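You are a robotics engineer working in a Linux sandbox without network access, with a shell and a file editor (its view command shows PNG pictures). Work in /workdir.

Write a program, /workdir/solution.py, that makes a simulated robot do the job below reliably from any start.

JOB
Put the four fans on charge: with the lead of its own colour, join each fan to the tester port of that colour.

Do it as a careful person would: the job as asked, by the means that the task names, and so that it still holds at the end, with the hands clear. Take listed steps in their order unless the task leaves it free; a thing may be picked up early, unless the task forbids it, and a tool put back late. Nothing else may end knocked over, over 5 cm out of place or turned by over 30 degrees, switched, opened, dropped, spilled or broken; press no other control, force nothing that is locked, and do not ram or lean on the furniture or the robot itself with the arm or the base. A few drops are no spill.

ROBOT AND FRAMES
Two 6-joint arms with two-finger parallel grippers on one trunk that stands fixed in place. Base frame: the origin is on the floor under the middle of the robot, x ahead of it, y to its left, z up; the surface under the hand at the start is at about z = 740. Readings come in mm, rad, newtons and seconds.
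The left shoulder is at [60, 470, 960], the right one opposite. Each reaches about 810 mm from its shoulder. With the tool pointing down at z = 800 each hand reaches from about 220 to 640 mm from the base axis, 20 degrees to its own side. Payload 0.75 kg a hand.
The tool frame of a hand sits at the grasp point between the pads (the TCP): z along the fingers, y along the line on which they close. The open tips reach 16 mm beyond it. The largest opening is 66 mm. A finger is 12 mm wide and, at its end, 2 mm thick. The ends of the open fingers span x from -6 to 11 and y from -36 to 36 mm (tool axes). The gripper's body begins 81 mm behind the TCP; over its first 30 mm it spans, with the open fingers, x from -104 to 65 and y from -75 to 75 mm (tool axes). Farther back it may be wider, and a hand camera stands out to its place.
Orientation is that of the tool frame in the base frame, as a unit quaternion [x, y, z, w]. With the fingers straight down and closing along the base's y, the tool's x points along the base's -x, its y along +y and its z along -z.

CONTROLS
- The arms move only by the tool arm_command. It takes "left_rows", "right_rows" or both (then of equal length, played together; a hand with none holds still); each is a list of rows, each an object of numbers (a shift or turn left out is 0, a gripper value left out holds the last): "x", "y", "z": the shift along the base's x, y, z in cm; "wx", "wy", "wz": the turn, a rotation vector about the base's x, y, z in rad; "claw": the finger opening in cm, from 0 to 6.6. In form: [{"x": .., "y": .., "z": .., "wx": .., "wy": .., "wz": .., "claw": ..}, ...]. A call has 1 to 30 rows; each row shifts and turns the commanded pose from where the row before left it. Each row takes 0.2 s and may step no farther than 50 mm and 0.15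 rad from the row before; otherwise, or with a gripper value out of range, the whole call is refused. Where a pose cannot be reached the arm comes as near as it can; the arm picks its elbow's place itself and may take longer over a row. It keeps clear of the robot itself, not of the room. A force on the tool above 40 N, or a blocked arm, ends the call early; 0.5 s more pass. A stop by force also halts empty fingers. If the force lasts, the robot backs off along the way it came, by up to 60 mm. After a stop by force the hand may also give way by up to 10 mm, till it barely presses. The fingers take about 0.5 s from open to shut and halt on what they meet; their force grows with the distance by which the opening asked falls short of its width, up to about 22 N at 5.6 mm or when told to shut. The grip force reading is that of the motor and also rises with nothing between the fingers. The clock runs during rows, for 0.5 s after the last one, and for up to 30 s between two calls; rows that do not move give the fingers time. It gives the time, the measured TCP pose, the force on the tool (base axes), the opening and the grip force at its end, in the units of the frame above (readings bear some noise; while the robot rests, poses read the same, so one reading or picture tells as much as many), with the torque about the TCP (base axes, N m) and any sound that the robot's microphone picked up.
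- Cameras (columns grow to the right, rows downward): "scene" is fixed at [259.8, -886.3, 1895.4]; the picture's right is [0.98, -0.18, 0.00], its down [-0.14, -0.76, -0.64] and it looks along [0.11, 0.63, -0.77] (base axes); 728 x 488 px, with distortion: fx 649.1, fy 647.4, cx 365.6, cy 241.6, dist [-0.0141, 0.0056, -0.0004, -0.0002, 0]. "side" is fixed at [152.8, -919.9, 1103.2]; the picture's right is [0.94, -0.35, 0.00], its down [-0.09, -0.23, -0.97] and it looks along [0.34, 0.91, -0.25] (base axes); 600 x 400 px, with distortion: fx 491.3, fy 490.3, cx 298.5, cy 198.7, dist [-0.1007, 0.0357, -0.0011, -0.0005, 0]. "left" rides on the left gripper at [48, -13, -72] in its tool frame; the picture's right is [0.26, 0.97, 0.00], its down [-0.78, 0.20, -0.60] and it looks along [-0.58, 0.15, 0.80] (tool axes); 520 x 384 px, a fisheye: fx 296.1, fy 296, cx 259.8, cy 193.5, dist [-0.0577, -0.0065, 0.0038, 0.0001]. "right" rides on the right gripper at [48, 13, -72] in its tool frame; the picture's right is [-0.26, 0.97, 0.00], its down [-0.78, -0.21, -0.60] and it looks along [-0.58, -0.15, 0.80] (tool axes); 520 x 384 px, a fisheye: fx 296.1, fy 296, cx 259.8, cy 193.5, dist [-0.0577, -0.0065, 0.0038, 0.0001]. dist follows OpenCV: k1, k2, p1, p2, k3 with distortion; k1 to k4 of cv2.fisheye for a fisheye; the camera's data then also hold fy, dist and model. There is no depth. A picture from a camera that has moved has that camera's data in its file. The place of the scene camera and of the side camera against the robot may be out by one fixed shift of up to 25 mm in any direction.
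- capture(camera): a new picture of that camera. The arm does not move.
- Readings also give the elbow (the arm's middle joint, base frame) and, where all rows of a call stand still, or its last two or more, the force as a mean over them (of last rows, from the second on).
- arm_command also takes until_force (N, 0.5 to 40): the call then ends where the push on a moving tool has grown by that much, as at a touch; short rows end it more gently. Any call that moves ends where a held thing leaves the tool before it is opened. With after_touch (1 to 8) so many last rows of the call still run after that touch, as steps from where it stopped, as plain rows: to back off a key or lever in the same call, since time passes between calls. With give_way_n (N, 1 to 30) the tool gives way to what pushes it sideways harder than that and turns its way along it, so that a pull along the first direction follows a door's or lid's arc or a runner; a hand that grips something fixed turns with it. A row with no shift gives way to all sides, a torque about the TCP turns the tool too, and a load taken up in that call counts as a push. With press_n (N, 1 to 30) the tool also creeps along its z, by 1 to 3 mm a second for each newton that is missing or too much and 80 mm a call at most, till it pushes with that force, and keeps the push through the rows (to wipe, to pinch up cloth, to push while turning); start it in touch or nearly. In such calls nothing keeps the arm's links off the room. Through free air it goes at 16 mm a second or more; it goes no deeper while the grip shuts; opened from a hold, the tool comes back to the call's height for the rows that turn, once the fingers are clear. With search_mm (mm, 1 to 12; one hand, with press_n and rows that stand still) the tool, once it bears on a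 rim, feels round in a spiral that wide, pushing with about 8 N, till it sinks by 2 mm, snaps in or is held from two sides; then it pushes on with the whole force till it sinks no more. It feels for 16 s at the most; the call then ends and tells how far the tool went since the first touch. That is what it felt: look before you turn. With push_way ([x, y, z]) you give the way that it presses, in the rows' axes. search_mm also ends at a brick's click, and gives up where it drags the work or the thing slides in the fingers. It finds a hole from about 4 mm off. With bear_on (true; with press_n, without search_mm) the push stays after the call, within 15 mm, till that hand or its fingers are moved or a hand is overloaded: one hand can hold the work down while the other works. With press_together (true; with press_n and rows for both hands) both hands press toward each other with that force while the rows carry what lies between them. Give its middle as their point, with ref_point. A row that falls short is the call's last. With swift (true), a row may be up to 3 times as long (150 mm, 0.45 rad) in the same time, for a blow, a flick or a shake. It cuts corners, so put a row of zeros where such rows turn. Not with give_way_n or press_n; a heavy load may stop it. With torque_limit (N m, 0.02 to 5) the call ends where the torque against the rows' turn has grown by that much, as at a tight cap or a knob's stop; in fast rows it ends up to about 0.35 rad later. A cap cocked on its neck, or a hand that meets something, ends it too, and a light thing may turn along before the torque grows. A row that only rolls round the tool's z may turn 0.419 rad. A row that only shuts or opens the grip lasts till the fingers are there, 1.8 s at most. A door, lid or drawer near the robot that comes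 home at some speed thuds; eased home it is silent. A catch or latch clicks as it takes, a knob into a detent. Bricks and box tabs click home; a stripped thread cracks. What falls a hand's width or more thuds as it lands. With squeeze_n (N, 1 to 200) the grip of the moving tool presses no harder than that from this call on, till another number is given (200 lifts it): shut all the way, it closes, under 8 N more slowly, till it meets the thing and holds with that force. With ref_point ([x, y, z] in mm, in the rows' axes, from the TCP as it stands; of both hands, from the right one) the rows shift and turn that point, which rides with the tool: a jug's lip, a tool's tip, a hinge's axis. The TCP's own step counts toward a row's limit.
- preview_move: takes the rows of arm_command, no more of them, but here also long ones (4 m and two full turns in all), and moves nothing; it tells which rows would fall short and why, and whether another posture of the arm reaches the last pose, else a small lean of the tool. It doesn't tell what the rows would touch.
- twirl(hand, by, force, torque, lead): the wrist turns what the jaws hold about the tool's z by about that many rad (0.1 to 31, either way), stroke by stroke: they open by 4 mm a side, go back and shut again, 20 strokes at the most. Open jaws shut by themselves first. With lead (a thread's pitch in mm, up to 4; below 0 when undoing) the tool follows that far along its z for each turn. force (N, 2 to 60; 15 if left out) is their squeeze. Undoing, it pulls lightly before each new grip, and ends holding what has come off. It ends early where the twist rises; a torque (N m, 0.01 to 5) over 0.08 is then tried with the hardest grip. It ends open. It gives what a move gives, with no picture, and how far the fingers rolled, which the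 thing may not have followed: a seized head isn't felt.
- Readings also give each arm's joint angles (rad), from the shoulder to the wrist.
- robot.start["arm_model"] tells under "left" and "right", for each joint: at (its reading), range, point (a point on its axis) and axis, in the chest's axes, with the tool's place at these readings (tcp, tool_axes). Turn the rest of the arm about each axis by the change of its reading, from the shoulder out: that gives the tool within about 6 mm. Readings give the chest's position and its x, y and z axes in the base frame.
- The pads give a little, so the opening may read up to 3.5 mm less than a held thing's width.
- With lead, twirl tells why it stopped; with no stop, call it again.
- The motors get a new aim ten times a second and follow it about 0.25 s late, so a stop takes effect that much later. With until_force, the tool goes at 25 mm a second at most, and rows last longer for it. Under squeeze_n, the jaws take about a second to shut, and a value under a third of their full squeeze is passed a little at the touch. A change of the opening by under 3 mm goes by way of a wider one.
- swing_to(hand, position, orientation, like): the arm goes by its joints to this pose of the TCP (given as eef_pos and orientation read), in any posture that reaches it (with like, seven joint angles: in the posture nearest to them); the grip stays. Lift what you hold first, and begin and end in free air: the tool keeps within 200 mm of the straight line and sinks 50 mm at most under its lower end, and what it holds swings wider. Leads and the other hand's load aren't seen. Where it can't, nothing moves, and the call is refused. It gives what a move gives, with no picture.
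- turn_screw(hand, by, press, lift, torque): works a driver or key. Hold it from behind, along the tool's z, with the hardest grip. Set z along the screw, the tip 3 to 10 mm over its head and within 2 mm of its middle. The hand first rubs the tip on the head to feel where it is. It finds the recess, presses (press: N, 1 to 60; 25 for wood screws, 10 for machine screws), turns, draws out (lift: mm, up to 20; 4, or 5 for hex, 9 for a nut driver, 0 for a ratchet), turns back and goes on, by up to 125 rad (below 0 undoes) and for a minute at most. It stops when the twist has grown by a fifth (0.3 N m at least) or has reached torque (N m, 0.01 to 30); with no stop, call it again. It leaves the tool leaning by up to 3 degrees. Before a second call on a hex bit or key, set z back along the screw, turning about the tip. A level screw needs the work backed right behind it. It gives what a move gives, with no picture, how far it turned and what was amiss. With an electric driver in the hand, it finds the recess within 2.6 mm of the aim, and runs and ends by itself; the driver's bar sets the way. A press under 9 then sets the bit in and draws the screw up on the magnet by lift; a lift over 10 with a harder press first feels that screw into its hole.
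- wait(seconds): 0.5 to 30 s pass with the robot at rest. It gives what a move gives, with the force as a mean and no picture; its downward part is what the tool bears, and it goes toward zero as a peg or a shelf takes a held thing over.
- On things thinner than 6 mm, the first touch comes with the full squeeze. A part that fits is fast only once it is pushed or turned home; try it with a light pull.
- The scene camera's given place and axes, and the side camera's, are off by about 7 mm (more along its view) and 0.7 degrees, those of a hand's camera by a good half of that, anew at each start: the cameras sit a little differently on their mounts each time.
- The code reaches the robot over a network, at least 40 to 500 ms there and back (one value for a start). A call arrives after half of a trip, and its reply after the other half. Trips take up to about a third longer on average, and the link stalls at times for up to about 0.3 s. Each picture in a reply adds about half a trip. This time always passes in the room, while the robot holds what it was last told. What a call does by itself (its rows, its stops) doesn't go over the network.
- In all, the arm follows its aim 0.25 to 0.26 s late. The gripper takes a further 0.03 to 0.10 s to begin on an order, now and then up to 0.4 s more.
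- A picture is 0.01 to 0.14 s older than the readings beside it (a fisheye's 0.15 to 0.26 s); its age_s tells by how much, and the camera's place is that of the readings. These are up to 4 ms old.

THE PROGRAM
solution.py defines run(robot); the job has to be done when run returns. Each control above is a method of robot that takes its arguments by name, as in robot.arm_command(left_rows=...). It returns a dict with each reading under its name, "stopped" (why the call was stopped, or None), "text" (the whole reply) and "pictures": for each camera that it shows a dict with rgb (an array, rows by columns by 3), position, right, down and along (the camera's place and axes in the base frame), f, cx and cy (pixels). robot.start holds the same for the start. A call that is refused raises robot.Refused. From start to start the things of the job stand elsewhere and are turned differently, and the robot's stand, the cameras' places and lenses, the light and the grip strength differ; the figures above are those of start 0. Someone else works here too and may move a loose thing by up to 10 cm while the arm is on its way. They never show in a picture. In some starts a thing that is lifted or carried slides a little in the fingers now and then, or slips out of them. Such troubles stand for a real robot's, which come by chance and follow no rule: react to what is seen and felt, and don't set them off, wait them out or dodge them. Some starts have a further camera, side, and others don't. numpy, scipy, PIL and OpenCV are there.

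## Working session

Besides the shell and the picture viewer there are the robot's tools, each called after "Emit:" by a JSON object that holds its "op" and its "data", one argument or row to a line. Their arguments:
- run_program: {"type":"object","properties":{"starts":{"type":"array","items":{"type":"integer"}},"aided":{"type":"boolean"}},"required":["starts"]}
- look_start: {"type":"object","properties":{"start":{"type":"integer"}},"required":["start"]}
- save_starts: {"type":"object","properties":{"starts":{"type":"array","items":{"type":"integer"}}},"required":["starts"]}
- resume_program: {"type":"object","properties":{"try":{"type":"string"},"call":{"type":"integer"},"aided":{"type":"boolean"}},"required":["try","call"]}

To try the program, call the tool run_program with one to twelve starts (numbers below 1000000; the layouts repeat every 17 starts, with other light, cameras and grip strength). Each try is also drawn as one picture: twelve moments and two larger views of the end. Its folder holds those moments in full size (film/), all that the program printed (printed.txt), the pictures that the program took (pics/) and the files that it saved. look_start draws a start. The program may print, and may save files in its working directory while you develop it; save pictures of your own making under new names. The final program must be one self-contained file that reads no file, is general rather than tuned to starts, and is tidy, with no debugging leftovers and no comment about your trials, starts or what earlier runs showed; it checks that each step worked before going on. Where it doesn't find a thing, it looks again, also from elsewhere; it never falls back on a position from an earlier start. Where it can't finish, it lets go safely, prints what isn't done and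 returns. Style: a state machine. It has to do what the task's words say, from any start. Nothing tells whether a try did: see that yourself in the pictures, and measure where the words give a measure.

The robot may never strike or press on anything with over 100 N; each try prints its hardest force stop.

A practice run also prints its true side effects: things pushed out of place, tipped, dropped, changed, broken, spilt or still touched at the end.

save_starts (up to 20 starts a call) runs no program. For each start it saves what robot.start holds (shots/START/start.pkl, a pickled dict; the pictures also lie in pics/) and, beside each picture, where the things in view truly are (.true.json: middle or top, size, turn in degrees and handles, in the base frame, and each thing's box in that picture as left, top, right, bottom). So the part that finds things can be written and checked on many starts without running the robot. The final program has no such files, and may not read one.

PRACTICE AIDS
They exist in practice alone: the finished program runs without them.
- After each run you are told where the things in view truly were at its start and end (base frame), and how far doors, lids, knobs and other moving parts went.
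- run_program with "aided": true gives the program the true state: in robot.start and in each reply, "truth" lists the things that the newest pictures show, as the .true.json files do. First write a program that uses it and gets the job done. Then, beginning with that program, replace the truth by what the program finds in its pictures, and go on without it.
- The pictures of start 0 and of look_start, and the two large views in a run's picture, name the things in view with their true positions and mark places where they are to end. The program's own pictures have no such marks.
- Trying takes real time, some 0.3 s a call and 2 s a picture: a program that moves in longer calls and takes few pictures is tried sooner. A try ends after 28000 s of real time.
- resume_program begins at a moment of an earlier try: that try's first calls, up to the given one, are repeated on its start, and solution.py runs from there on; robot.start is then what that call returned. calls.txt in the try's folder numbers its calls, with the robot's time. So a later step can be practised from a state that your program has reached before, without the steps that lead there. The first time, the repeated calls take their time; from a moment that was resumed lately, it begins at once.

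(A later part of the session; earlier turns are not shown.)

Emit:
{"op": "run_program", "data": {
  "starts": [18,19,20,22,23,24,30,32],
  "aided": true
}}

```text
start 18: the program ran to its end; ended at 95 s after 52 calls; force stops 0; side effects: none; picture: runs/023_start18/film.png
truly, at the start (base frame, mm): purple lead middle [278.0, 438.0, 742.0]; purple wide plug middle [398.0, 459.0, 744.0], turned -92.0 degrees; purple narrow plug middle [395.0, 411.0, 744.0], turned -92.0 degrees; green lead middle [601.0, 107.0, 743.0]; green wide plug middle [608.0, 231.0, 744.0], turned -47.0 degrees; green narrow plug middle [632.0, 193.0, 744.0], turned -52.0 degrees; yellow lead middle [266.0, -92.0, 741.0]; yellow wide plug middle [387.0, -107.0, 744.0], turned -109.0 degrees; yellow narrow plug middle [370.0, -152.0, 744.0], turned -109.0 degrees; blue lead middle [455.0, -390.0, 742.0]; blue wide plug middle [551.0, -314.0, 744.0], turned -63.0 degrees; blue narrow plug middle [571.0, -357.0, 744.0], turned -63.0 degrees; hand fan middle [555.0, -109.0, 898.0], turned -90.0 degrees; hand fan middle [555.0, 103.0, 898.0], turned -90.0 degrees; hand fan middle [555.0, -3.0, 898.0], turned -90.0 degrees; hand fan middle [555.0, 209.0, 898.0], turned -90.0 degrees
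truly, at the end (base frame, mm): purple lead middle [278.0, 438.0, 742.0]; purple wide plug middle [398.0, 459.0, 744.0], turned -92.0 degrees; purple narrow plug middle [395.0, 411.0, 744.0], turned -92.0 degrees; green lead middle [601.0, 107.0, 743.0]; green wide plug middle [608.0, 231.0, 744.0], turned -47.0 degrees; green narrow plug middle [632.0, 193.0, 744.0], turned -52.0 degrees; yellow lead middle [266.0, -92.0, 741.0]; yellow wide plug middle [387.0, -107.0, 744.0], turned -109.0 degrees; yellow narrow plug middle [370.0, -152.0, 744.0], turned -109.0 degrees; blue lead middle [455.0, -390.0, 742.0]; blue wide plug middle [551.0, -314.0, 744.0], turned -63.0 degrees; blue narrow plug middle [571.0, -357.0, 744.0], turned -63.0 degrees; hand fan middle [555.0, 209.0, 898.0], turned -90.0 degrees; hand fan middle [555.0, 103.0, 898.0], turned -90.0 degrees; hand fan middle [555.0, -109.0, 898.0], turned -90.0 degrees
left cal True ['green', 'purple', 'blue', 'yellow'] ['purple', 'green', None, None] [468.61  67.29 740.  ] [461.7  50.  740. ]
 travel 2 plan 0.3s True q [0.21 0.46 1.35 0.06 1.73 0.14] miss [-1.91  0.46 -0.77] dq4 0.01
NO ROUTE [142.1 360.  183.4] ypr[180.  -14.3 180. ]
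 travel 2 plan 0.2s True q [ 0.8   0.37  1.48 -0.22  1.58 -0.81] miss [-0.23  0.01 -2.16] dq4 0.02
NO ROUTE [188.  309.1 144.3] ypr[ 79.7  -9.7 180. ]
 travel 2 plan 0.4s True q [ 0.03  0.02  2.58  0.76  0.04 -0.88] miss [ 19.55  -6.58 -35.78] dq4 0.83
 travel 1 plan 0.1s True q [ 0.24  0.04  2.58  1.47 -0.07 -1.41] miss [ 21.65  -8.27 -31.26] dq4 0.85
park True
right cal True ['green', 'purple', 'blue', 'yellow'] ['purple', 'green', 'yellow', 'blue'] [468.61  67.29 740.  ] [461.7  50.  740. ]
 travel 2 plan 0.3s True q [0.43 0.53 1.23 0.1  1.69 0.4 ] miss [-0.13 -1.08 -0.86] dq4 0.01
NO ROUTE [ 142.1 -360.   183.4] ypr[180.  -14.3 180. ]
 travel 2 plan 0.2s True q [ 0.96  0.64  1.04 -0.21  1.73 -0.64] miss [-0.56  0.14 -1.88] dq4 0.01
NO ROUTE [ 188.  -309.1  144.3] ypr[-79.7  -9.7 180. ]
 travel 1 plan 0.1s True q [ 1.08  0.64  1.66 -0.81  0.85  1.87] miss [ 1.42  0.85 -1.48] dq4 -0.04
 travel 1 plan 0.1s True q [ 1.07  0.54  1.85 -0.86  0.78  1.96] miss [ 2.18 -3.14 -2.41] dq4 -0.01
 travel 3 plan 0.6s True q [ 0.27  0.55  1.85  0.54  0.24 -0.78] miss [0.29 0.54 1.79] dq4 0.09
 travel 1 plan 0.1s True q [ 0.16  0.57  1.81  0.65  0.3  -0.98] miss [ 2.12 -0.26  1.63] dq4 0.09
park True

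start 19: the program ran to its end; ended at 108 s after 53 calls; force stops 0; side effects: none; picture: runs/023_start19/film.png
truly, at the start (base frame, mm): purple lead middle [334.0, 394.0, 742.0]; purple wide plug middle [415.0, 485.0, 744.0], turned -53.0 degrees; purple narrow plug middle [443.0, 446.0, 744.0], turned -53.0 degrees; green lead middle [535.0, 348.0, 742.0]; green wide plug middle [634.0, 294.0, 744.0], turned -115.0 degrees; green narrow plug middle [612.0, 251.0, 744.0], turned -115.0 degrees; yellow lead middle [315.0, -213.0, 742.0]; yellow wide plug middle [424.0, -159.0, 744.0], turned -75.0 degrees; yellow narrow plug middle [435.0, -206.0, 744.0], turned -75.0 degrees; blue lead middle [477.0, -435.0, 742.0]; blue wide plug middle [554.0, -341.0, 744.0], turned -51.0 degrees; blue narrow plug middle [583.0, -379.0, 744.0], turned -51.0 degrees; hand fan middle [555.0, 209.0, 898.0], turned -90.0 degrees; hand fan middle [555.0, 103.0, 898.0], turned -90.0 degrees; hand fan middle [555.0, -109.0, 898.0], turned -90.0 degrees; hand fan middle [555.0, -3.0, 898.0], turned -90.0 degrees
truly, at the end (base frame, mm): purple lead middle [334.0, 394.0, 742.0]; purple wide plug middle [415.0, 485.0, 744.0], turned -53.0 degrees; purple narrow plug middle [443.0, 446.0, 744.0], turned -53.0 degrees; green lead middle [535.0, 348.0, 742.0]; green wide plug middle [634.0, 294.0, 744.0], turned -115.0 degrees; green narrow plug middle [612.0, 251.0, 744.0], turned -115.0 degrees; yellow lead middle [315.0, -213.0, 742.0]; yellow wide plug middle [424.0, -159.0, 744.0], turned -75.0 degrees; yellow narrow plug middle [435.0, -206.0, 744.0], turned -75.0 degrees; blue lead middle [477.0, -435.0, 742.0]; blue wide plug middle [554.0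, -341.0, 744.0], turned -51.0 degrees; blue narrow plug middle [583.0, -379.0, 744.0], turned -51.0 degrees; hand fan middle [555.0, 209.0, 898.0], turned -90.0 degrees; hand fan middle [555.0, -109.0, 898.0], turned -90.0 degrees; hand fan middle [555.0, 103.0, 898.0], turned -90.0 degrees
left cal True ['green', 'purple', 'blue', 'yellow'] ['purple', 'green', 'yellow', 'blue'] [466.05  35.8  740.  ] [461.7  50.  740. ]
 travel 2 plan 0.3s True q [0.22 0.41 1.44 0.07 1.62 0.21] miss [ 0.13 -0.57 -0.06] dq4 0.01
NO ROUTE [142.1 360.  183.4] ypr[180.  -14.3 180. ]
 travel 2 plan 0.2s True q [ 0.82  0.34  1.52 -0.2   1.49 -0.72] miss [-2.1   0.69 -1.85] dq4 0.02
NO ROUTE [188.  309.1 144.3] ypr[ 79.7  -9.7 180. ]
 travel 2 plan 0.5s True q [ 0.2   0.25  2.44 -1.45  0.36  2.18] miss [ 5.42  2.88 -3.07] dq4 -0.01
 travel 1 plan 0.1s True q [ 0.31  0.34  2.28 -1.23  0.45  2.04] miss [ 1.17  1.81 -0.36] dq4 -0.01
 travel 3 plan 0.8s True q [ 0.21  0.98  0.93  0.27  1.09 -0.3 ] miss [ 3.63 -0.62 12.52] dq4 0.02
park True
right cal True ['green', 'purple', 'blue', 'yellow'] ['purple', 'green', 'yellow', 'blue'] [466.05  35.8  740.  ] [461.7  50.  740. ]
 travel 2 plan 0.3s True q [0.43 0.52 1.24 0.08 1.7  0.42] miss [ 0.42  2.09 -4.15] dq4 0.00
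NO ROUTE [ 142.1 -360.   183.4] ypr[180.  -14.3 180. ]
 travel 2 plan 0.2s True q [ 0.97  0.66  1.02 -0.22  1.74 -0.62] miss [-0.81 -3.05  3.42] dq4 0.02
NO ROUTE [ 188.  -309.1  144.3] ypr[-79.7  -9.7 180. ]
 travel 2 plan 0.2s True q [ 0.85  0.47  1.99 -1.02  0.32  1.43] miss [ 4.61  0.99 -4.12] dq4 0.01
 travel 1 plan 0.1s True q [ 0.74  0.43  2.07 -1.13  0.27  1.45] miss [-0.89 -0.62 -4.52] dq4 0.02
 travel 3 plan 0.5s True q [ 0.16  0.57  1.82  0.74  0.41 -1.23] miss [3.71 0.4  5.83] dq4 -0.01
 travel 1 plan 0.1s True q [ 0.07  0.62  1.72  0.69  0.47 -1.24] miss [2.93 1.01 4.89] dq4 -0.01
park True

start 20: the program ran to its end; ended at 94 s after 52 calls; force stops 0; side effects: none; picture: runs/023_start20/film.png
truly, at the start (base frame, mm): purple lead middle [402.0, 535.0, 742.0]; purple wide plug middle [515.0, 491.0, 744.0], turned -122.0 degrees; purple narrow plug middle [489.0, 451.0, 744.0], turned -122.0 degrees; green lead middle [564.0, 321.0, 743.0]; green wide plug middle [631.0, 260.0, 744.0], turned -114.0 degrees; yellow lead middle [382.0, -181.0, 742.0]; yellow wide plug middle [502.0, -198.0, 744.0], turned -103.0 degrees; yellow narrow plug middle [493.0, -212.0, 744.0], turned -102.0 degrees; blue lead middle [454.0, -292.0, 742.0]; blue wide plug middle [565.0, -343.0, 744.0], turned -125.0 degrees; blue narrow plug middle [535.0, -381.0, 744.0], turned -128.0 degrees; hand fan middle [555.0, 209.0, 898.0], turned -90.0 degrees; hand fan middle [555.0, 103.0, 898.0], turned -90.0 degrees; hand fan middle [555.0, -109.0, 898.0], turned -90.0 degrees; hand fan middle [555.0, -3.0, 898.0], turned -90.0 degrees
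truly, at the end (base frame, mm): purple lead middle [402.0, 535.0, 742.0]; purple wide plug middle [515.0, 491.0, 744.0], turned -122.0 degrees; purple narrow plug middle [489.0, 451.0, 744.0], turned -122.0 degrees; green lead middle [564.0, 321.0, 743.0]; green wide plug middle [631.0, 260.0, 744.0], turned -114.0 degrees; green narrow plug middle [611.0, 216.0, 744.0], turned -114.0 degrees; yellow lead middle [382.0, -181.0, 742.0]; yellow wide plug middle [502.0, -198.0, 744.0], turned -103.0 degrees; yellow narrow plug middle [493.0, -212.0, 744.0], turned -102.0 degrees; blue lead middle [454.0, -292.0, 742.0]; blue wide plug middle [565.0, -343.0, 744.0], turned -125.0 degrees; blue narrow plug middle [535.0, -381.0, 744.0], turned -128.0 degrees; hand fan middle [555.0, 209.0, 898.0], turned -90.0 degrees; hand fan middle [555.0, -109.0, 898.0], turned -90.0 degrees; hand fan middle [555.0, 103.0, 898.0], turned -90.0 degrees
left cal True ['green', 'purple', 'blue', 'yellow'] ['purple', 'green', 'yellow', 'blue'] [465.44  51.63 740.  ] [461.7  50.  740. ]
 travel 2 plan 0.3s True q [0.21 0.42 1.42 0.08 1.65 0.22] miss [-0.59  0.73 -0.78] dq4 0.01
NO ROUTE [142.1 360.  183.4] ypr[180.  -14.3 180. ]
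 travel 2 plan 0.2s True q [ 0.8   0.35  1.52 -0.19  1.51 -0.72] miss [-1.17 -0.39  0.88] dq4 0.02
NO ROUTE [188.  309.1 144.3] ypr[ 79.7  -9.7 180. ]
 travel 2 plan 0.7s True q [-0.22  0.46  2.02  1.01  0.47 -1.66] miss [4.82 1.98 0.36] dq4 -0.01
 travel 1 plan 0.1s True q [-0.12  0.39  2.16  1.16  0.37 -1.74] miss [ 1.88 -1.29 -2.45] dq4 -0.02
 travel 2 plan 0.4s True q [ 0.21  1.06  0.78  0.45  1.2  -0.3 ] miss [2.06 6.37 7.3 ] dq4 0.02
park True
right cal True ['green', 'purple', 'blue', 'yellow'] ['purple', 'green', 'yellow', 'blue'] [465.44  51.63 740.  ] [461.7  50.  740. ]
 travel 2 plan 0.3s True q [0.43 0.55 1.19 0.1  1.75 0.4 ] miss [-1.54  0.1  -3.11] dq4 0.01
NO ROUTE [ 142.1 -360.   183.4] ypr[180.  -14.3 180. ]
 travel 2 plan 0.2s True q [ 0.95  0.66  0.99 -0.21  1.79 -0.65] miss [-1.05  0.2  -0.67] dq4 0.02
NO ROUTE [ 188.  -309.1  144.3] ypr[-79.7  -9.7 180. ]
 travel 3 plan 0.6s True q [0.5  0.57 1.74 0.28 0.48 0.46] miss [5.67 3.12 2.98] dq4 0.01
 travel 1 plan 0.1s True q [0.48 0.54 1.78 0.33 0.48 0.39] miss [ 1.13  0.37 -0.44] dq4 0.00
 travel 3 plan 0.5s True q [ 0.45  0.67  1.6  -0.84  0.75  1.61] miss [-0.84 -0.88 -2.62] dq4 -0.04
 travel 1 plan 0.1s True q [ 0.41  0.57  1.78 -0.89  0.69  1.69] miss [-0.71 -2.23 -4.41] dq4 -0.01
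park True

start 22: the program ran to its end; ended at 112 s after 57 calls; force stops 0; side effects: none; picture: runs/023_start22/film.png
truly, at the start (base frame, mm): purple lead middle [292.0, 326.0, 742.0]; purple wide plug middle [413.0, 336.0, 744.0], turned -96.0 degrees; purple narrow plug middle [406.0, 288.0, 744.0], turned -96.0 degrees; green lead middle [282.0, 140.0, 742.0]; green wide plug middle [400.0, 171.0, 744.0], turned -87.0 degrees; green narrow plug middle [401.0, 123.0, 744.0], turned -87.0 degrees; yellow lead middle [498.0, -244.0, 743.0]; yellow wide plug middle [621.0, -225.0, 744.0], turned -116.0 degrees; yellow narrow plug middle [599.0, -268.0, 744.0], turned -116.0 degrees; blue lead middle [436.0, -422.0, 742.0]; blue wide plug middle [537.0, -353.0, 744.0], turned -67.0 degrees; blue narrow plug middle [555.0, -398.0, 744.0], turned -67.0 degrees; hand fan middle [555.0, 159.0, 898.0], turned -90.0 degrees; hand fan middle [555.0, 53.0, 898.0], turned -90.0 degrees; hand fan middle [555.0, -159.0, 898.0], turned -90.0 degrees; hand fan middle [555.0, -53.0, 898.0], turned -90.0 degrees
truly, at the end (base frame, mm): purple lead middle [292.0, 326.0, 742.0]; purple wide plug middle [413.0, 336.0, 744.0], turned -96.0 degrees; purple narrow plug middle [406.0, 288.0, 744.0], turned -96.0 degrees; green lead middle [282.0, 140.0, 742.0]; green wide plug middle [400.0, 171.0, 744.0], turned -87.0 degrees; green narrow plug middle [401.0, 123.0, 744.0], turned -87.0 degrees; yellow lead middle [498.0, -244.0, 743.0]; yellow wide plug middle [621.0, -225.0, 744.0], turned -116.0 degrees; yellow narrow plug middle [599.0, -268.0, 744.0], turned -116.0 degrees; blue lead middle [436.0, -422.0, 742.0]; blue wide plug middle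 [537.0, -353.0, 744.0], turned -67.0 degrees; blue narrow plug middle [555.0, -398.0, 744.0], turned -67.0 degrees; hand fan middle [555.0, 159.0, 898.0], turned -90.0 degrees; hand fan middle [555.0, -159.0, 898.0], turned -90.0 degrees; hand fan middle [555.0, 53.0, 898.0], turned -90.0 degrees
left cal True ['green', 'purple', 'blue', 'yellow'] ['purple', 'green', None, None] [451.17   5.67 740.  ] [461.7   0.  740. ]
 travel 2 plan 0.3s True q [0.3  0.46 1.35 0.16 1.66 0.3 ] miss [-0.83  1.13 -0.36] dq4 0.01
NO ROUTE [142.1 360.  183.4] ypr[180.  -14.3 180. ]
 travel 2 plan 0.2s True q [ 0.87  0.47  1.32 -0.13  1.6  -0.67] miss [0.31 1.68 0.28] dq4 0.02
NO ROUTE [188.  309.1 144.3] ypr[ 79.7  -9.7 180. ]
 travel 1 plan 0.4s True q [ 0.45  0.24  2.42  1.23 -0.19 -0.9 ] miss [-0.02 -0.5  -9.03] dq4 -0.05
 travel 2 plan 0.3s True q [ 0.52  0.21  2.4   0.29 -0.01  0.1 ] miss [ 15.     9.65 -16.71] dq4 1.81
 travel 3 plan 0.4s True q [ 0.59  0.14  2.26 -2.56 -0.24  3.08] miss [ 17.22 -47.5  -61.27] dq4 -1.63
 travel 1 plan 0.2s True q [ 0.7   0.25  2.14 -2.44 -0.15  3.03] miss [  4.22 -34.47 -58.63] dq4 -1.63
park True
right cal True ['green', 'purple', 'blue', 'yellow'] ['purple', 'green', 'yellow', 'blue'] [470.44   6.79 740.  ] [461.7   0.  740. ]
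 travel 2 plan 0.3s True q [0.32 0.47 1.34 0.11 1.67 0.32] miss [-1.01 -0.03  0.16] dq4 0.01
NO ROUTE [ 142.1 -360.   183.4] ypr[180.  -14.3 180. ]
 travel 2 plan 0.3s True q [ 0.89  0.48  1.3  -0.18  1.61 -0.66] miss [ 1.12 -1.55 -1.32] dq4 0.02
NO ROUTE [ 188.  -309.1  144.3] ypr[-79.7  -9.7 180. ]
 travel 2 plan 0.9s True q [0.26 1.1  0.7  0.41 1.28 0.58] miss [4.24 3.38 3.85] dq4 -0.01
 travel 1 plan 0.1s True q [0.25 1.04 0.78 0.26 1.34 0.64] miss [1.14 3.84 5.4 ] dq4 -0.01
 travel 3 plan 0.3s True q [ 0.19  0.5   1.94  0.72  0.21 -0.9 ] miss [-4.46 -3.73 -1.39] dq4 0.08
 travel 1 plan 0.1s True q [ 0.08  0.53  1.88  0.77  0.3  -1.04] miss [-3.28 -4.25 -0.87] dq4 0.03
park True

start 23: the program ran to its end; ended at 124 s after 60 calls; force stops 0; side effects: none; picture: runs/023_start23/film.png
truly, at the start (base frame, mm): purple lead middle [404.0, 399.0, 742.0]; purple wide plug middle [511.0, 414.0, 744.0], turned -72.0 degrees; purple narrow plug middle [525.0, 368.0, 744.0], turned -72.0 degrees; green lead middle [296.0, 319.0, 742.0]; green wide plug middle [407.0, 370.0, 744.0], turned -77.0 degrees; green narrow plug middle [417.0, 323.0, 744.0], turned -77.0 degrees; yellow lead middle [272.0, -277.0, 742.0]; yellow wide plug middle [370.0, -205.0, 744.0], turned -64.0 degrees; yellow narrow plug middle [389.0, -249.0, 744.0], turned -65.0 degrees; blue lead middle [334.0, -341.0, 742.0]; blue wide plug middle [453.0, -317.0, 744.0], turned -90.0 degrees; blue narrow plug middle [452.0, -365.0, 744.0], turned -90.0 degrees; hand fan middle [455.0, -109.0, 898.0], turned -90.0 degrees; hand fan middle [455.0, -3.0, 898.0], turned -90.0 degrees; hand fan middle [455.0, 103.0, 898.0], turned -90.0 degrees; hand fan middle [455.0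, 209.0, 898.0], turned -90.0 degrees
truly, at the end (base frame, mm): purple lead middle [404.0, 399.0, 742.0]; purple wide plug middle [511.0, 414.0, 744.0], turned -72.0 degrees; purple narrow plug middle [525.0, 368.0, 744.0], turned -72.0 degrees; green lead middle [296.0, 319.0, 742.0]; green wide plug middle [407.0, 370.0, 744.0], turned -77.0 degrees; green narrow plug middle [417.0, 323.0, 744.0], turned -77.0 degrees; yellow lead middle [272.0, -277.0, 742.0]; yellow wide plug middle [370.0, -205.0, 744.0], turned -64.0 degrees; yellow narrow plug middle [389.0, -249.0, 744.0], turned -65.0 degrees; blue lead middle [334.0, -341.0, 742.0]; blue wide plug middle [453.0, -317.0, 744.0], turned -90.0 degrees; blue narrow plug middle [452.0, -365.0, 744.0], turned -90.0 degrees; hand fan middle [455.0, 209.0, 898.0], turned -90.0 degrees; hand fan middle [455.0, 103.0, 898.0], turned -90.0 degrees
left cal True ['green', 'purple', 'blue', 'yellow'] ['purple', 'green', 'yellow', None] [364.92  53.94 740.  ] [361.7  50.  740. ]
 travel 2 plan 0.3s True q [0.26 0.12 1.86 0.1  1.52 0.25] miss [-1.    0.06 -0.59] dq4 0.01
 travel 1 plan 0.1s True q [0.12 0.56 1.25 0.04 1.61 0.13] miss [ 0.92 -0.01  4.1 ] dq4 0.01
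 travel 2 plan 0.4s True q [ 1.    0.15  1.8  -0.16  1.47 -0.51] miss [-1.18 -0.09 -1.76] dq4 0.00
 travel 3 plan 0.6s True q [ 0.29  0.63  1.25 -0.17  1.33 -1.4 ] miss [1.89 2.01 3.34] dq4 0.01
 travel 1 plan 0.2s True q [ 0.26  0.43  2.08 -1.12  0.32  1.59] miss [ 0.73  3.59 -3.82] dq4 -0.02
 travel 1 plan 0.1s True q [ 0.36  0.5   1.96 -0.98  0.41  1.54] miss [3.14 0.25 2.49] dq4 -0.01
 travel 2 plan 0.3s True q [ 0.48  0.26  2.41 -1.53  0.36  2.17] miss [-0.54  1.84 -3.02] dq4 -0.02
 travel 2 plan 0.5s True q [0.23 0.49 1.85 0.36 0.95 0.2 ] miss [ 0.83  4.59 -0.94] dq4 0.03
park True
right cal True ['green', 'purple', 'blue', 'yellow'] ['purple', 'green', 'yellow', 'blue'] [365.96  74.68 740.  ] [361.7  50.  740. ]
 travel 2 plan 0.3s True q [0.54 0.21 1.73 0.13 1.46 0.51] miss [-0.68 -0.89 -3.92] dq4 0.01
 travel 1 plan 0.1s True q [0.33 0.6  1.18 0.03 1.57 0.32] miss [0.59 0.85 3.69] dq4 0.01
 travel 2 plan 0.6s True q [ 1.15  0.44  1.38 -0.16  1.57 -0.41] miss [-0.25 -1.59 -1.65] dq4 0.02
 travel 3 plan 0.6s True q [ 0.5   0.75  1.04 -0.23  1.39 -1.23] miss [ 0.78 -2.65  2.6 ] dq4 -0.00
 travel 2 plan 0.4s True q [ 0.42  0.07  2.46  0.6   0.05 -0.83] miss [-22.49 113.01 -42.48] dq4 -0.86
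 travel 1 plan 0.1s True q [ 0.25  0.07  2.46  1.23  0.14 -1.59] miss [-24.42 103.23 -51.29] dq4 0.16
 travel 2 plan 0.2s True q [ 0.13  0.17  2.3   0.63  0.17 -0.71] miss [ -6.21  81.72 -44.83] dq4 2.08
 travel 1 plan 0.1s True q [-0.03  0.17  2.33  0.39  0.09 -0.61] miss [-12.17 112.89 -39.8 ] dq4 -1.02
park True

start 24: the program ran to its end; ended at 97 s after 52 calls; force stops 0; side effects: none; picture: runs/023_start24/film.png
truly, at the start (base frame, mm): purple lead middle [338.0, 607.0, 742.0]; purple wide plug middle [450.0, 560.0, 744.0], turned -124.0 degrees; purple narrow plug middle [422.0, 521.0, 744.0], turned -124.0 degrees; green lead middle [419.0, 478.0, 742.0]; green wide plug middle [540.0, 504.0, 744.0], turned -94.0 degrees; green narrow plug middle [535.0, 456.0, 744.0], turned -94.0 degrees; yellow lead middle [279.0, -175.0, 743.0]; yellow wide plug middle [371.0, -95.0, 744.0], turned -60.0 degrees; yellow narrow plug middle [394.0, -137.0, 745.0], turned -60.0 degrees; blue lead middle [417.0, -150.0, 742.0]; blue wide plug middle [538.0, -137.0, 744.0], turned -95.0 degrees; blue narrow plug middle [533.0, -185.0, 744.0], turned -95.0 degrees; hand fan middle [505.0, -9.0, 898.0], turned -90.0 degrees; hand fan middle [505.0, 97.0, 898.0], turned -90.0 degrees; hand fan middle [505.0, 309.0, 898.0], turned -90.0 degrees; hand fan middle [505.0, 203.0, 898.0], turned -90.0 degrees
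truly, at the end (base frame, mm): purple lead middle [338.0, 607.0, 742.0]; purple wide plug middle [450.0, 560.0, 744.0], turned -124.0 degrees; purple narrow plug middle [422.0, 521.0, 744.0], turned -124.0 degrees; green lead middle [419.0, 478.0, 742.0]; green wide plug middle [540.0, 504.0, 744.0], turned -94.0 degrees; green narrow plug middle [535.0, 456.0, 744.0], turned -94.0 degrees; yellow lead middle [279.0, -175.0, 743.0]; yellow wide plug middle [371.0, -95.0, 744.0], turned -60.0 degrees; yellow narrow plug middle [394.0, -137.0, 745.0], turned -60.0 degrees; blue lead middle [417.0, -150.0, 742.0]; blue wide plug middle [538.0, -137.0, 744.0], turned -95.0 degrees; blue narrow plug middle [533.0, -185.0, 744.0], turned -95.0 degrees; hand fan middle [505.0, 309.0, 898.0], turned -90.0 degrees; hand fan middle [505.0, 203.0, 898.0], turned -90.0 degrees; hand fan middle [505.0, 97.0, 898.0], turned -90.0 degrees
left cal True ['green', 'purple', 'blue', 'yellow'] ['purple', 'green', 'yellow', 'blue'] [418.27 157.05 740.  ] [411.7 150.  740. ]
 travel 2 plan 0.3s True q [-0.01  0.24  1.7   0.02  1.56 -0.05] miss [-0.79 -0.19  2.57] dq4 0.01
 travel 1 plan 0.1s True q [-0.07  0.76  0.89 -0.01  1.77 -0.11] miss [1.17 1.53 7.3 ] dq4 0.00
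 travel 2 plan 0.4s True q [ 0.7   0.02  1.95 -0.21  1.39 -0.83] miss [-2.26 -0.46 -3.6 ] dq4 0.01
 travel 3 plan 0.5s True q [ 0.08  0.76  1.   -0.15  1.4  -1.67] miss [-0.36  1.66  2.89] dq4 0.01
 travel 2 plan 0.3s True q [-0.46  0.4   2.14  1.05  0.58 -1.99] miss [0.07 1.73 0.  ] dq4 -0.00
 travel 1 plan 0.1s True q [-0.4   0.31  2.31  1.22  0.51 -2.12] miss [ 1.65 -0.73 -2.47] dq4 0.00
 travel 3 plan 0.4s True q [-0.1   0.48  1.99  0.71  0.17 -0.88] miss [0.3  3.19 0.88] dq4 0.03
 travel 1 plan 0.1s True q [ 0.02  0.47  2.02  0.39  0.12 -0.46] miss [-2.    2.25  0.17] dq4 0.07
park True
right cal True ['green', 'purple', 'blue', 'yellow'] ['purple', 'green', 'yellow', 'blue'] [396.88 135.08 740.  ] [411.7 150.  740. ]
 travel 2 plan 0.3s True q [0.61 0.55 1.2  0.26 1.69 0.68] miss [-0.4  -0.43 -0.14] dq4 0.01
NO ROUTE [ 142.1 -360.   183.4] ypr[180.  -14.3 180. ]
NO ROUTE [-100.  -157.2  202.8] ypr[ -90.   -17.2 -180. ]
NO ROUTE [ 188.  -309.1  144.3] ypr[-79.7  -9.7 180. ]
 travel 2 plan 0.2s True q [ 0.94  0.48  1.97 -0.87  0.3   1.33] miss [ 0.09  2.34 -2.09] dq4 -0.01
 travel 1 plan 0.1s True q [ 0.83  0.44  2.04 -0.84  0.22  1.2 ] miss [-1.29 -0.9  -3.93] dq4 0.07
 travel 2 plan 0.4s True q [ 0.72  0.77  1.4  -0.61  0.7   1.34] miss [2.94 3.22 2.82] dq4 -0.01
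 travel 1 plan 0.1s True q [ 0.65  0.69  1.57 -0.66  0.6   1.35] miss [-1.5   0.7   0.08] dq4 0.01
park True

start 30: the program ran to its end; ended at 105 s after 52 calls; force stops 0; side effects: none; picture: runs/023_start30/film.png
truly, at the start (base frame, mm): purple lead middle [465.0, 350.0, 742.0]; purple wide plug middle [554.0, 434.0, 744.0], turned -58.0 degrees; purple narrow plug middle [578.0, 393.0, 744.0], turned -58.0 degrees; green lead middle [510.0, 261.0, 742.0]; green wide plug middle [620.0, 284.0, 744.0], turned -74.0 degrees; green narrow plug middle [632.0, 237.0, 744.0], turned -74.0 degrees; yellow lead middle [435.0, -242.0, 742.0]; yellow wide plug middle [553.0, -280.0, 744.0], turned -129.0 degrees; yellow narrow plug middle [521.0, -317.0, 744.0], turned -129.0 degrees; blue lead middle [343.0, -348.0, 742.0]; blue wide plug middle [452.0, -403.0, 744.0], turned -128.0 degrees; blue narrow plug middle [421.0, -440.0, 744.0], turned -128.0 degrees; hand fan middle [555.0, -159.0, 898.0], turned -90.0 degrees; hand fan middle [555.0, -53.0, 898.0], turned -90.0 degrees; hand fan middle [555.0, 159.0, 898.0], turned -90.0 degrees; hand fan middle [555.0, 53.0, 898.0], turned -90.0 degrees
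truly, at the end (base frame, mm): purple lead middle [465.0, 350.0, 742.0]; purple wide plug middle [554.0, 434.0, 744.0], turned -58.0 degrees; purple narrow plug middle [578.0, 393.0, 744.0], turned -58.0 degrees; green lead middle [510.0, 261.0, 742.0]; green wide plug middle [620.0, 284.0, 744.0], turned -74.0 degrees; green narrow plug middle [632.0, 237.0, 744.0], turned -74.0 degrees; yellow lead middle [435.0, -242.0, 742.0]; yellow wide plug middle [553.0, -280.0, 744.0], turned -129.0 degrees; yellow narrow plug middle [521.0, -317.0, 744.0], turned -129.0 degrees; blue lead middle [343.0, -348.0, 742.0]; blue wide plug middle [452.0, -403.0, 744.0], turned -128.0 degrees; blue narrow plug middle [421.0, -440.0, 744.0], turned -128.0 degrees; hand fan middle [555.0, 159.0, 898.0], turned -90.0 degrees; hand fan middle [555.0, -159.0, 898.0], turned -90.0 degrees; hand fan middle [555.0, 53.0, 898.0], turned -90.0 degrees; hand fan middle [555.0, -53.0, 898.0], turned -90.0 degrees
left cal True ['green', 'purple', 'blue', 'yellow'] ['purple', 'green', None, None] [439.18   8.32 740.  ] [461.7   0.  740. ]
 travel 2 plan 0.3s True q [0.29 0.45 1.37 0.17 1.65 0.24] miss [ 0.64 -0.47 -0.03] dq4 0.01
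NO ROUTE [142.1 360.  183.4] ypr[180.  -14.3 180. ]
 travel 2 plan 0.2s True q [ 0.87  0.47  1.33 -0.12  1.6  -0.72] miss [0.53 0.7  1.08] dq4 0.02
NO ROUTE [188.  309.1 144.3] ypr[ 79.7  -9.7 180. ]
 travel 3 plan 0.8s True q [ 0.21  0.54  1.87 -0.87  0.46  1.49] miss [-1.05  3.1  -1.88] dq4 -0.02
 travel 1 plan 0.1s True q [ 0.29  0.62  1.71 -0.77  0.57  1.44] miss [3.73 0.51 2.08] dq4 -0.01
 travel 2 plan 0.2s True q [ 0.41  0.78  1.37 -0.49  0.65  1.02] miss [ 3.35 -0.93  4.23] dq4 0.01
 travel 1 plan 0.2s True q [0.35 0.92 1.01 0.11 0.92 0.58] miss [3.59 3.23 0.93] dq4 0.01
park True
right cal True ['green', 'purple', 'blue', 'yellow'] ['purple', 'green', 'yellow', 'blue'] [439.18   8.32 740.  ] [461.7   0.  740. ]
 travel 2 plan 0.3s True q [0.33 0.46 1.35 0.09 1.66 0.37] miss [-1.53  0.17 -0.61] dq4 0.01
NO ROUTE [ 142.1 -360.   183.4] ypr[180.  -14.3 180. ]
 travel 2 plan 0.2s True q [ 0.9   0.48  1.32 -0.2   1.6  -0.61] miss [ 0.77 -1.25 -0.39] dq4 0.02
NO ROUTE [ 188.  -309.1  144.3] ypr[-79.7  -9.7 180. ]
 travel 2 plan 1.0s True q [0.31 0.9  1.05 0.12 1.29 0.99] miss [2.86 0.38 4.04] dq4 -0.02
 travel 2 plan 0.6s True q [ 0.54  0.6   1.73 -0.84  0.76  1.85] miss [-2.33  1.05 -3.  ] dq4 -0.01
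 travel 2 plan 0.3s True q [ 0.43  0.38  2.17 -1.1   0.57  2.06] miss [-1.67 -1.32 -3.23] dq4 -0.01
 travel 1 plan 0.1s True q [ 0.36  0.29  2.33 -1.23  0.49  2.14] miss [-3.41 -2.41 -6.26] dq4 0.01
park True

start 32: the program ran to its end; ended at 97 s after 55 calls; force stops 0; side effects: none; picture: runs/023_start32/film.png
truly, at the start (base frame, mm): purple lead middle [506.0, 472.0, 742.0]; purple wide plug middle [617.0, 423.0, 744.0], turned -125.0 degrees; purple narrow plug middle [588.0, 384.0, 744.0], turned -125.0 degrees; green lead middle [279.0, 433.0, 742.0]; green wide plug middle [399.0, 413.0, 744.0], turned -111.0 degrees; green narrow plug middle [381.0, 369.0, 744.0], turned -111.0 degrees; yellow lead middle [492.0, -270.0, 743.0]; yellow wide plug middle [574.0, -179.0, 744.0], turned -55.0 degrees; yellow narrow plug middle [601.0, -219.0, 744.0], turned -54.0 degrees; blue lead middle [466.0, -262.0, 744.0]; blue wide plug middle [587.0, -265.0, 745.0], turned -105.0 degrees; blue narrow plug middle [574.0, -315.0, 745.0], turned -98.0 degrees; hand fan middle [555.0, -59.0, 898.0], turned -90.0 degrees; hand fan middle [555.0, 47.0, 898.0], turned -90.0 degrees; hand fan middle [555.0, 259.0, 898.0], turned -90.0 degrees; hand fan middle [555.0, 153.0, 898.0], turned -90.0 degrees
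truly, at the end (base frame, mm): purple lead middle [506.0, 472.0, 742.0]; purple wide plug middle [617.0, 423.0, 744.0], turned -125.0 degrees; purple narrow plug middle [588.0, 384.0, 744.0], turned -125.0 degrees; green lead middle [279.0, 433.0, 742.0]; green wide plug middle [399.0, 413.0, 744.0], turned -111.0 degrees; green narrow plug middle [381.0, 369.0, 744.0], turned -111.0 degrees; yellow lead middle [492.0, -270.0, 743.0]; yellow wide plug middle [574.0, -179.0, 744.0], turned -55.0 degrees; yellow narrow plug middle [601.0, -219.0, 744.0], turned -54.0 degrees; blue lead middle [466.0, -262.0, 744.0]; blue wide plug middle [587.0, -265.0, 745.0], turned -105.0 degrees; blue narrow plug middle [574.0, -315.0, 745.0], turned -98.0 degrees; hand fan middle [555.0, 259.0, 898.0], turned -90.0 degrees; hand fan middle [555.0, 153.0, 898.0], turned -90.0 degrees; hand fan middle [555.0, -59.0, 898.0], turned -90.0 degrees
left cal True ['green', 'purple', 'blue', 'yellow'] ['purple', 'green', 'yellow', 'blue'] [473.8   86.06 740.  ] [461.7 100.  740. ]
 travel 2 plan 0.2s True q [0.12 0.38 1.48 0.01 1.6  0.14] miss [-2.31  0.47  0.22] dq4 0.01
NO ROUTE [142.1 360.  183.4] ypr[180.  -14.3 180. ]
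 travel 2 plan 0.2s True q [ 0.75  0.23  1.69 -0.24  1.43 -0.75] miss [-0.87  0.78 -1.47] dq4 0.02
 travel 2 plan 0.5s True q [ 0.17  1.07  0.43 -0.21  1.65 -1.55] miss [ 1.18  0.06 10.14] dq4 0.00
 travel 1 plan 0.1s True q [-0.02  0.68  1.61  0.67  0.51 -1.17] miss [4.91 2.02 6.4 ] dq4 0.02
 travel 1 plan 0.1s True q [ 0.07  0.6   1.74  0.72  0.41 -1.16] miss [1.29 0.35 1.03] dq4 0.01
 travel 3 plan 0.7s True q [ 0.11  0.11  2.47 -0.12  0.04  0.03] miss [-16.05 -25.27 -27.69] dq4 0.77
 travel 1 plan 0.2s True q [ 0.12  0.11  2.47 -0.14  0.04  0.07] miss [-33.5  -65.28 -27.66] dq4 0.18
park True
right cal True ['green', 'purple', 'blue', 'yellow'] ['purple', 'green', 'yellow', 'blue'] [473.8   86.06 740.  ] [461.7 100.  740. ]
 travel 2 plan 0.3s True q [0.5  0.59 1.14 0.18 1.68 0.52] miss [-0.49  0.53  1.05] dq4 0.00
NO ROUTE [ 142.1 -360.   183.4] ypr[180.  -14.3 180. ]
 travel 2 plan 0.2s True q [ 1.    0.82  0.72 -0.14  1.84 -0.59] miss [0.33 0.23 1.44] dq4 0.01
NO ROUTE [ 188.  -309.1  144.3] ypr[-79.7  -9.7 180. ]
 travel 3 plan 0.8s True q [ 0.5   0.68  1.58  0.25  0.3  -0.33] miss [7.87 0.34 0.5 ] dq4 0.07
 travel 1 plan 0.1s True q [ 0.39  0.71  1.53  0.39  0.34 -0.57] miss [ 7.16 -0.1   1.74] dq4 0.06
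 travel 3 plan 0.3s True q [ 0.51  0.68  1.59 -0.72  0.52  1.32] miss [ 5.41 -0.21 -0.49] dq4 -0.03
 travel 1 plan 0.1s True q [ 0.4   0.58  1.76 -0.74  0.35  1.17] miss [ 1.5  -3.6  -2.95] dq4 0.01
park True
```

```bash
cd /workdir; ls runs | tail -8; grep -h -v travel runs/023_start*/printed.txt; cat runs/023_start18/printed.txt runs/023_start23/printed.txt | grep travel
```

```text
023_start18
023_start19
023_start20
023_start22
023_start23
023_start24
023_start30
023_start32
left cal True ['green', 'purple', 'blue', 'yellow'] ['purple', 'green', None, None] [468.61  67.29 740.  ] [461.7  50.  740. ]
NO ROUTE [142.1 360.  183.4] ypr[180.  -14.3 180. ]
NO ROUTE [188.  309.1 144.3] ypr[ 79.7  -9.7 180. ]
park True
right cal True ['green', 'purple', 'blue', 'yellow'] ['purple', 'green', 'yellow', 'blue'] [468.61  67.29 740.  ] [461.7  50.  740. ]
NO ROUTE [ 142.1 -360.   183.4] ypr[180.  -14.3 180. ]
NO ROUTE [ 188.  -309.1  144.3] ypr[-79.7  -9.7 180. ]
park True
left cal True ['green', 'purple', 'blue', 'yellow'] ['purple', 'green', 'yellow', 'blue'] [466.05  35.8  740.  ] [461.7  50.  740. ]
NO ROUTE [142.1 360.  183.4] ypr[180.  -14.3 180. ]
NO ROUTE [188.  309.1 144.3] ypr[ 79.7  -9.7 180. ]
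park True
right cal True ['green', 'purple', 'blue', 'yellow'] ['purple', 'green', 'yellow', 'blue'] [466.05  35.8  740.  ] [461.7  50.  740. ]
NO ROUTE [ 142.1 -360.   183.4] ypr[180.  -14.3 180. ]
NO ROUTE [ 188.  -309.1  144.3] ypr[-79.7  -9.7 180. ]
park True
left cal True ['green', 'purple', 'blue', 'yellow'] ['purple', 'green', 'yellow', 'blue'] [465.44  51.63 740.  ] [461.7  50.  740. ]
NO ROUTE [142.1 360.  183.4] ypr[180.  -14.3 180. ]
NO ROUTE [188.  309.1 144.3] ypr[ 79.7  -9.7 180. ]
park True
right cal True ['green', 'purple', 'blue', 'yellow'] ['purple', 'green', 'yellow', 'blue'] [465.44  51.63 740.  ] [461.7  50.  740. ]
NO ROUTE [ 142.1 -360.   183.4] ypr[180.  -14.3 180. ]
NO ROUTE [ 188.  -309.1  144.3] ypr[-79.7  -9.7 180. ]
park True
left cal True ['green', 'purple', 'blue', 'yellow'] ['purple', 'green', None, None] [451.17   5.67 740.  ] [461.7   0.  740. ]
NO ROUTE [142.1 360.  183.4] ypr[180.  -14.3 180. ]
NO ROUTE [188.  309.1 144.3] ypr[ 79.7  -9.7 180. ]
park True
right cal True ['green', 'purple', 'blue', 'yellow'] ['purple', 'green', 'yellow', 'blue'] [470.44   6.79 740.  ] [461.7   0.  740. ]
NO ROUTE [ 142.1 -360.   183.4] ypr[180.  -14.3 180. ]
NO ROUTE [ 188.  -309.1  144.3] ypr[-79.7  -9.7 180. ]
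park True
left cal True ['green', 'purple', 'blue', 'yellow'] ['purple', 'green', 'yellow', None] [364.92  53.94 740.  ] [361.7  50.  740. ]
park True
right cal True ['green', 'purple', 'blue', 'yellow'] ['purple', 'green', 'yellow', 'blue'] [365.96  74.68 740.  ] [361.7  50.  740. ]
park True
left cal True ['green', 'purple', 'blue', 'yellow'] ['purple', 'green', 'yellow', 'blue'] [418.27 157.05 740.  ] [411.7 150.  740. ]
park True
right cal True ['green', 'purple', 'blue', 'yellow'] ['purple', 'green', 'yellow', 'blue'] [396.88 135.08 740.  ] [411.7 150.  740. ]
NO ROUTE [ 142.1 -360.   183.4] ypr[180.  -14.3 180. ]
NO ROUTE [-100.  -157.2  202.8] ypr[ -90.   -17.2 -180. ]
NO ROUTE [ 188.  -309.1  144.3] ypr[-79.7  -9.7 180. ]
park True
left cal True ['green', 'purple', 'blue', 'yellow'] ['purple', 'green', None, None] [439.18   8.32 740.  ] [461.7   0.  740. ]
NO ROUTE [142.1 360.  183.4] ypr[180.  -14.3 180. ]
NO ROUTE [188.  309.1 144.3] ypr[ 79.7  -9.7 180. ]
park True
right cal True ['green', 'purple', 'blue', 'yellow'] ['purple', 'green', 'yellow', 'blue'] [439.18   8.32 740.  ] [461.7   0.  740. ]
NO ROUTE [ 142.1 -360.   183.4] ypr[180.  -14.3 180. ]
NO ROUTE [ 188.  -309.1  144.3] ypr[-79.7  -9.7 180. ]
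park True
left cal True ['green', 'purple', 'blue', 'yellow'] ['purple', 'green', 'yellow', 'blue'] [473.8   86.06 740.  ] [461.7 100.  740. ]
NO ROUTE [142.1 360.  183.4] ypr[180.  -14.3 180. ]
park True
right cal True ['green', 'purple', 'blue', 'yellow'] ['purple', 'green', 'yellow', 'blue'] [473.8   86.06 740.  ] [461.7 100.  740. ]
NO ROUTE [ 142.1 -360.   183.4] ypr[180.  -14.3 180. ]
NO ROUTE [ 188.  -309.1  144.3] ypr[-79.7  -9.7 180. ]
park True
 travel 2 plan 0.3s True q [0.21 0.46 1.35 0.06 1.73 0.14] miss [-1.91  0.46 -0.77] dq4 0.01
 travel 2 plan 0.2s True q [ 0.8   0.37  1.48 -0.22  1.58 -0.81] miss [-0.23  0.01 -2.16] dq4 0.02
 travel 2 plan 0.4s True q [ 0.03  0.02  2.58  0.76  0.04 -0.88] miss [ 19.55  -6.58 -35.78] dq4 0.83
 travel 1 plan 0.1s True q [ 0.24  0.04  2.58  1.47 -0.07 -1.41] miss [ 21.65  -8.27 -31.26] dq4 0.85
 travel 2 plan 0.3s True q [0.43 0.53 1.23 0.1  1.69 0.4 ] miss [-0.13 -1.08 -0.86] dq4 0.01
 travel 2 plan 0.2s True q [ 0.96  0.64  1.04 -0.21  1.73 -0.64] miss [-0.56  0.14 -1.88] dq4 0.01
 travel 1 plan 0.1s True q [ 1.08  0.64  1.66 -0.81  0.85  1.87] miss [ 1.42  0.85 -1.48] dq4 -0.04
 travel 1 plan 0.1s True q [ 1.07  0.54  1.85 -0.86  0.78  1.96] miss [ 2.18 -3.14 -2.41] dq4 -0.01
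 travel 3 plan 0.6s True q [ 0.27  0.55  1.85  0.54  0.24 -0.78] miss [0.29 0.54 1.79] dq4 0.09
 travel 1 plan 0.1s True q [ 0.16  0.57  1.81  0.65  0.3  -0.98] miss [ 2.12 -0.26  1.63] dq4 0.09
 travel 2 plan 0.3s True q [0.26 0.12 1.86 0.1  1.52 0.25] miss [-1.    0.06 -0.59] dq4 0.01
 travel 1 plan 0.1s True q [0.12 0.56 1.25 0.04 1.61 0.13] miss [ 0.92 -0.01  4.1 ] dq4 0.01
 travel 2 plan 0.4s True q [ 1.    0.15  1.8  -0.16  1.47 -0.51] miss [-1.18 -0.09 -1.76] dq4 0.00
 travel 3 plan 0.6s True q [ 0.29  0.63  1.25 -0.17  1.33 -1.4 ] miss [1.89 2.01 3.34] dq4 0.01
 travel 1 plan 0.2s True q [ 0.26  0.43  2.08 -1.12  0.32  1.59] miss [ 0.73  3.59 -3.82] dq4 -0.02
 travel 1 plan 0.1s True q [ 0.36  0.5   1.96 -0.98  0.41  1.54] miss [3.14 0.25 2.49] dq4 -0.01
 travel 2 plan 0.3s True q [ 0.48  0.26  2.41 -1.53  0.36  2.17] miss [-0.54  1.84 -3.02] dq4 -0.02
 travel 2 plan 0.5s True q [0.23 0.49 1.85 0.36 0.95 0.2 ] miss [ 0.83  4.59 -0.94] dq4 0.03
 travel 2 plan 0.3s True q [0.54 0.21 1.73 0.13 1.46 0.51] miss [-0.68 -0.89 -3.92] dq4 0.01
 travel 1 plan 0.1s True q [0.33 0.6  1.18 0.03 1.57 0.32] miss [0.59 0.85 3.69] dq4 0.01
 travel 2 plan 0.6s True q [ 1.15  0.44  1.38 -0.16  1.57 -0.41] miss [-0.25 -1.59 -1.65] dq4 0.02
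 travel 3 plan 0.6s True q [ 0.5   0.75  1.04 -0.23  1.39 -1.23] miss [ 0.78 -2.65  2.6 ] dq4 -0.00
 travel 2 plan 0.4s True q [ 0.42  0.07  2.46  0.6   0.05 -0.83] miss [-22.49 113.01 -42.48] dq4 -0.86
 travel 1 plan 0.1s True q [ 0.25  0.07  2.46  1.23  0.14 -1.59] miss [-24.42 103.23 -51.29] dq4 0.16
 travel 2 plan 0.2s True q [ 0.13  0.17  2.3   0.63  0.17 -0.71] miss [ -6.21  81.72 -44.83] dq4 2.08
 travel 1 plan 0.1s True q [-0.03  0.17  2.33  0.39  0.09 -0.61] miss [-12.17 112.89 -39.8 ] dq4 -1.02
```

```bash
cd /workdir; sed -n 24,34p runs/023_start18/calls.txt | cut -c1-600; ls runs/023_start18
```

```text
24 43.1 s capture
25 45.5 s arm_command
26 45.7 s capture
27 47.8 s arm_command
28 49.1 s arm_command
29 49.3 s capture
30 50.8 s arm_command
31 51.0 s capture
32 55.6 s arm_command
33 55.8 s capture
34 57.8 s arm_command
calls.txt
data.pkl
film
film.png
pics
printed.txt
solution.py
```

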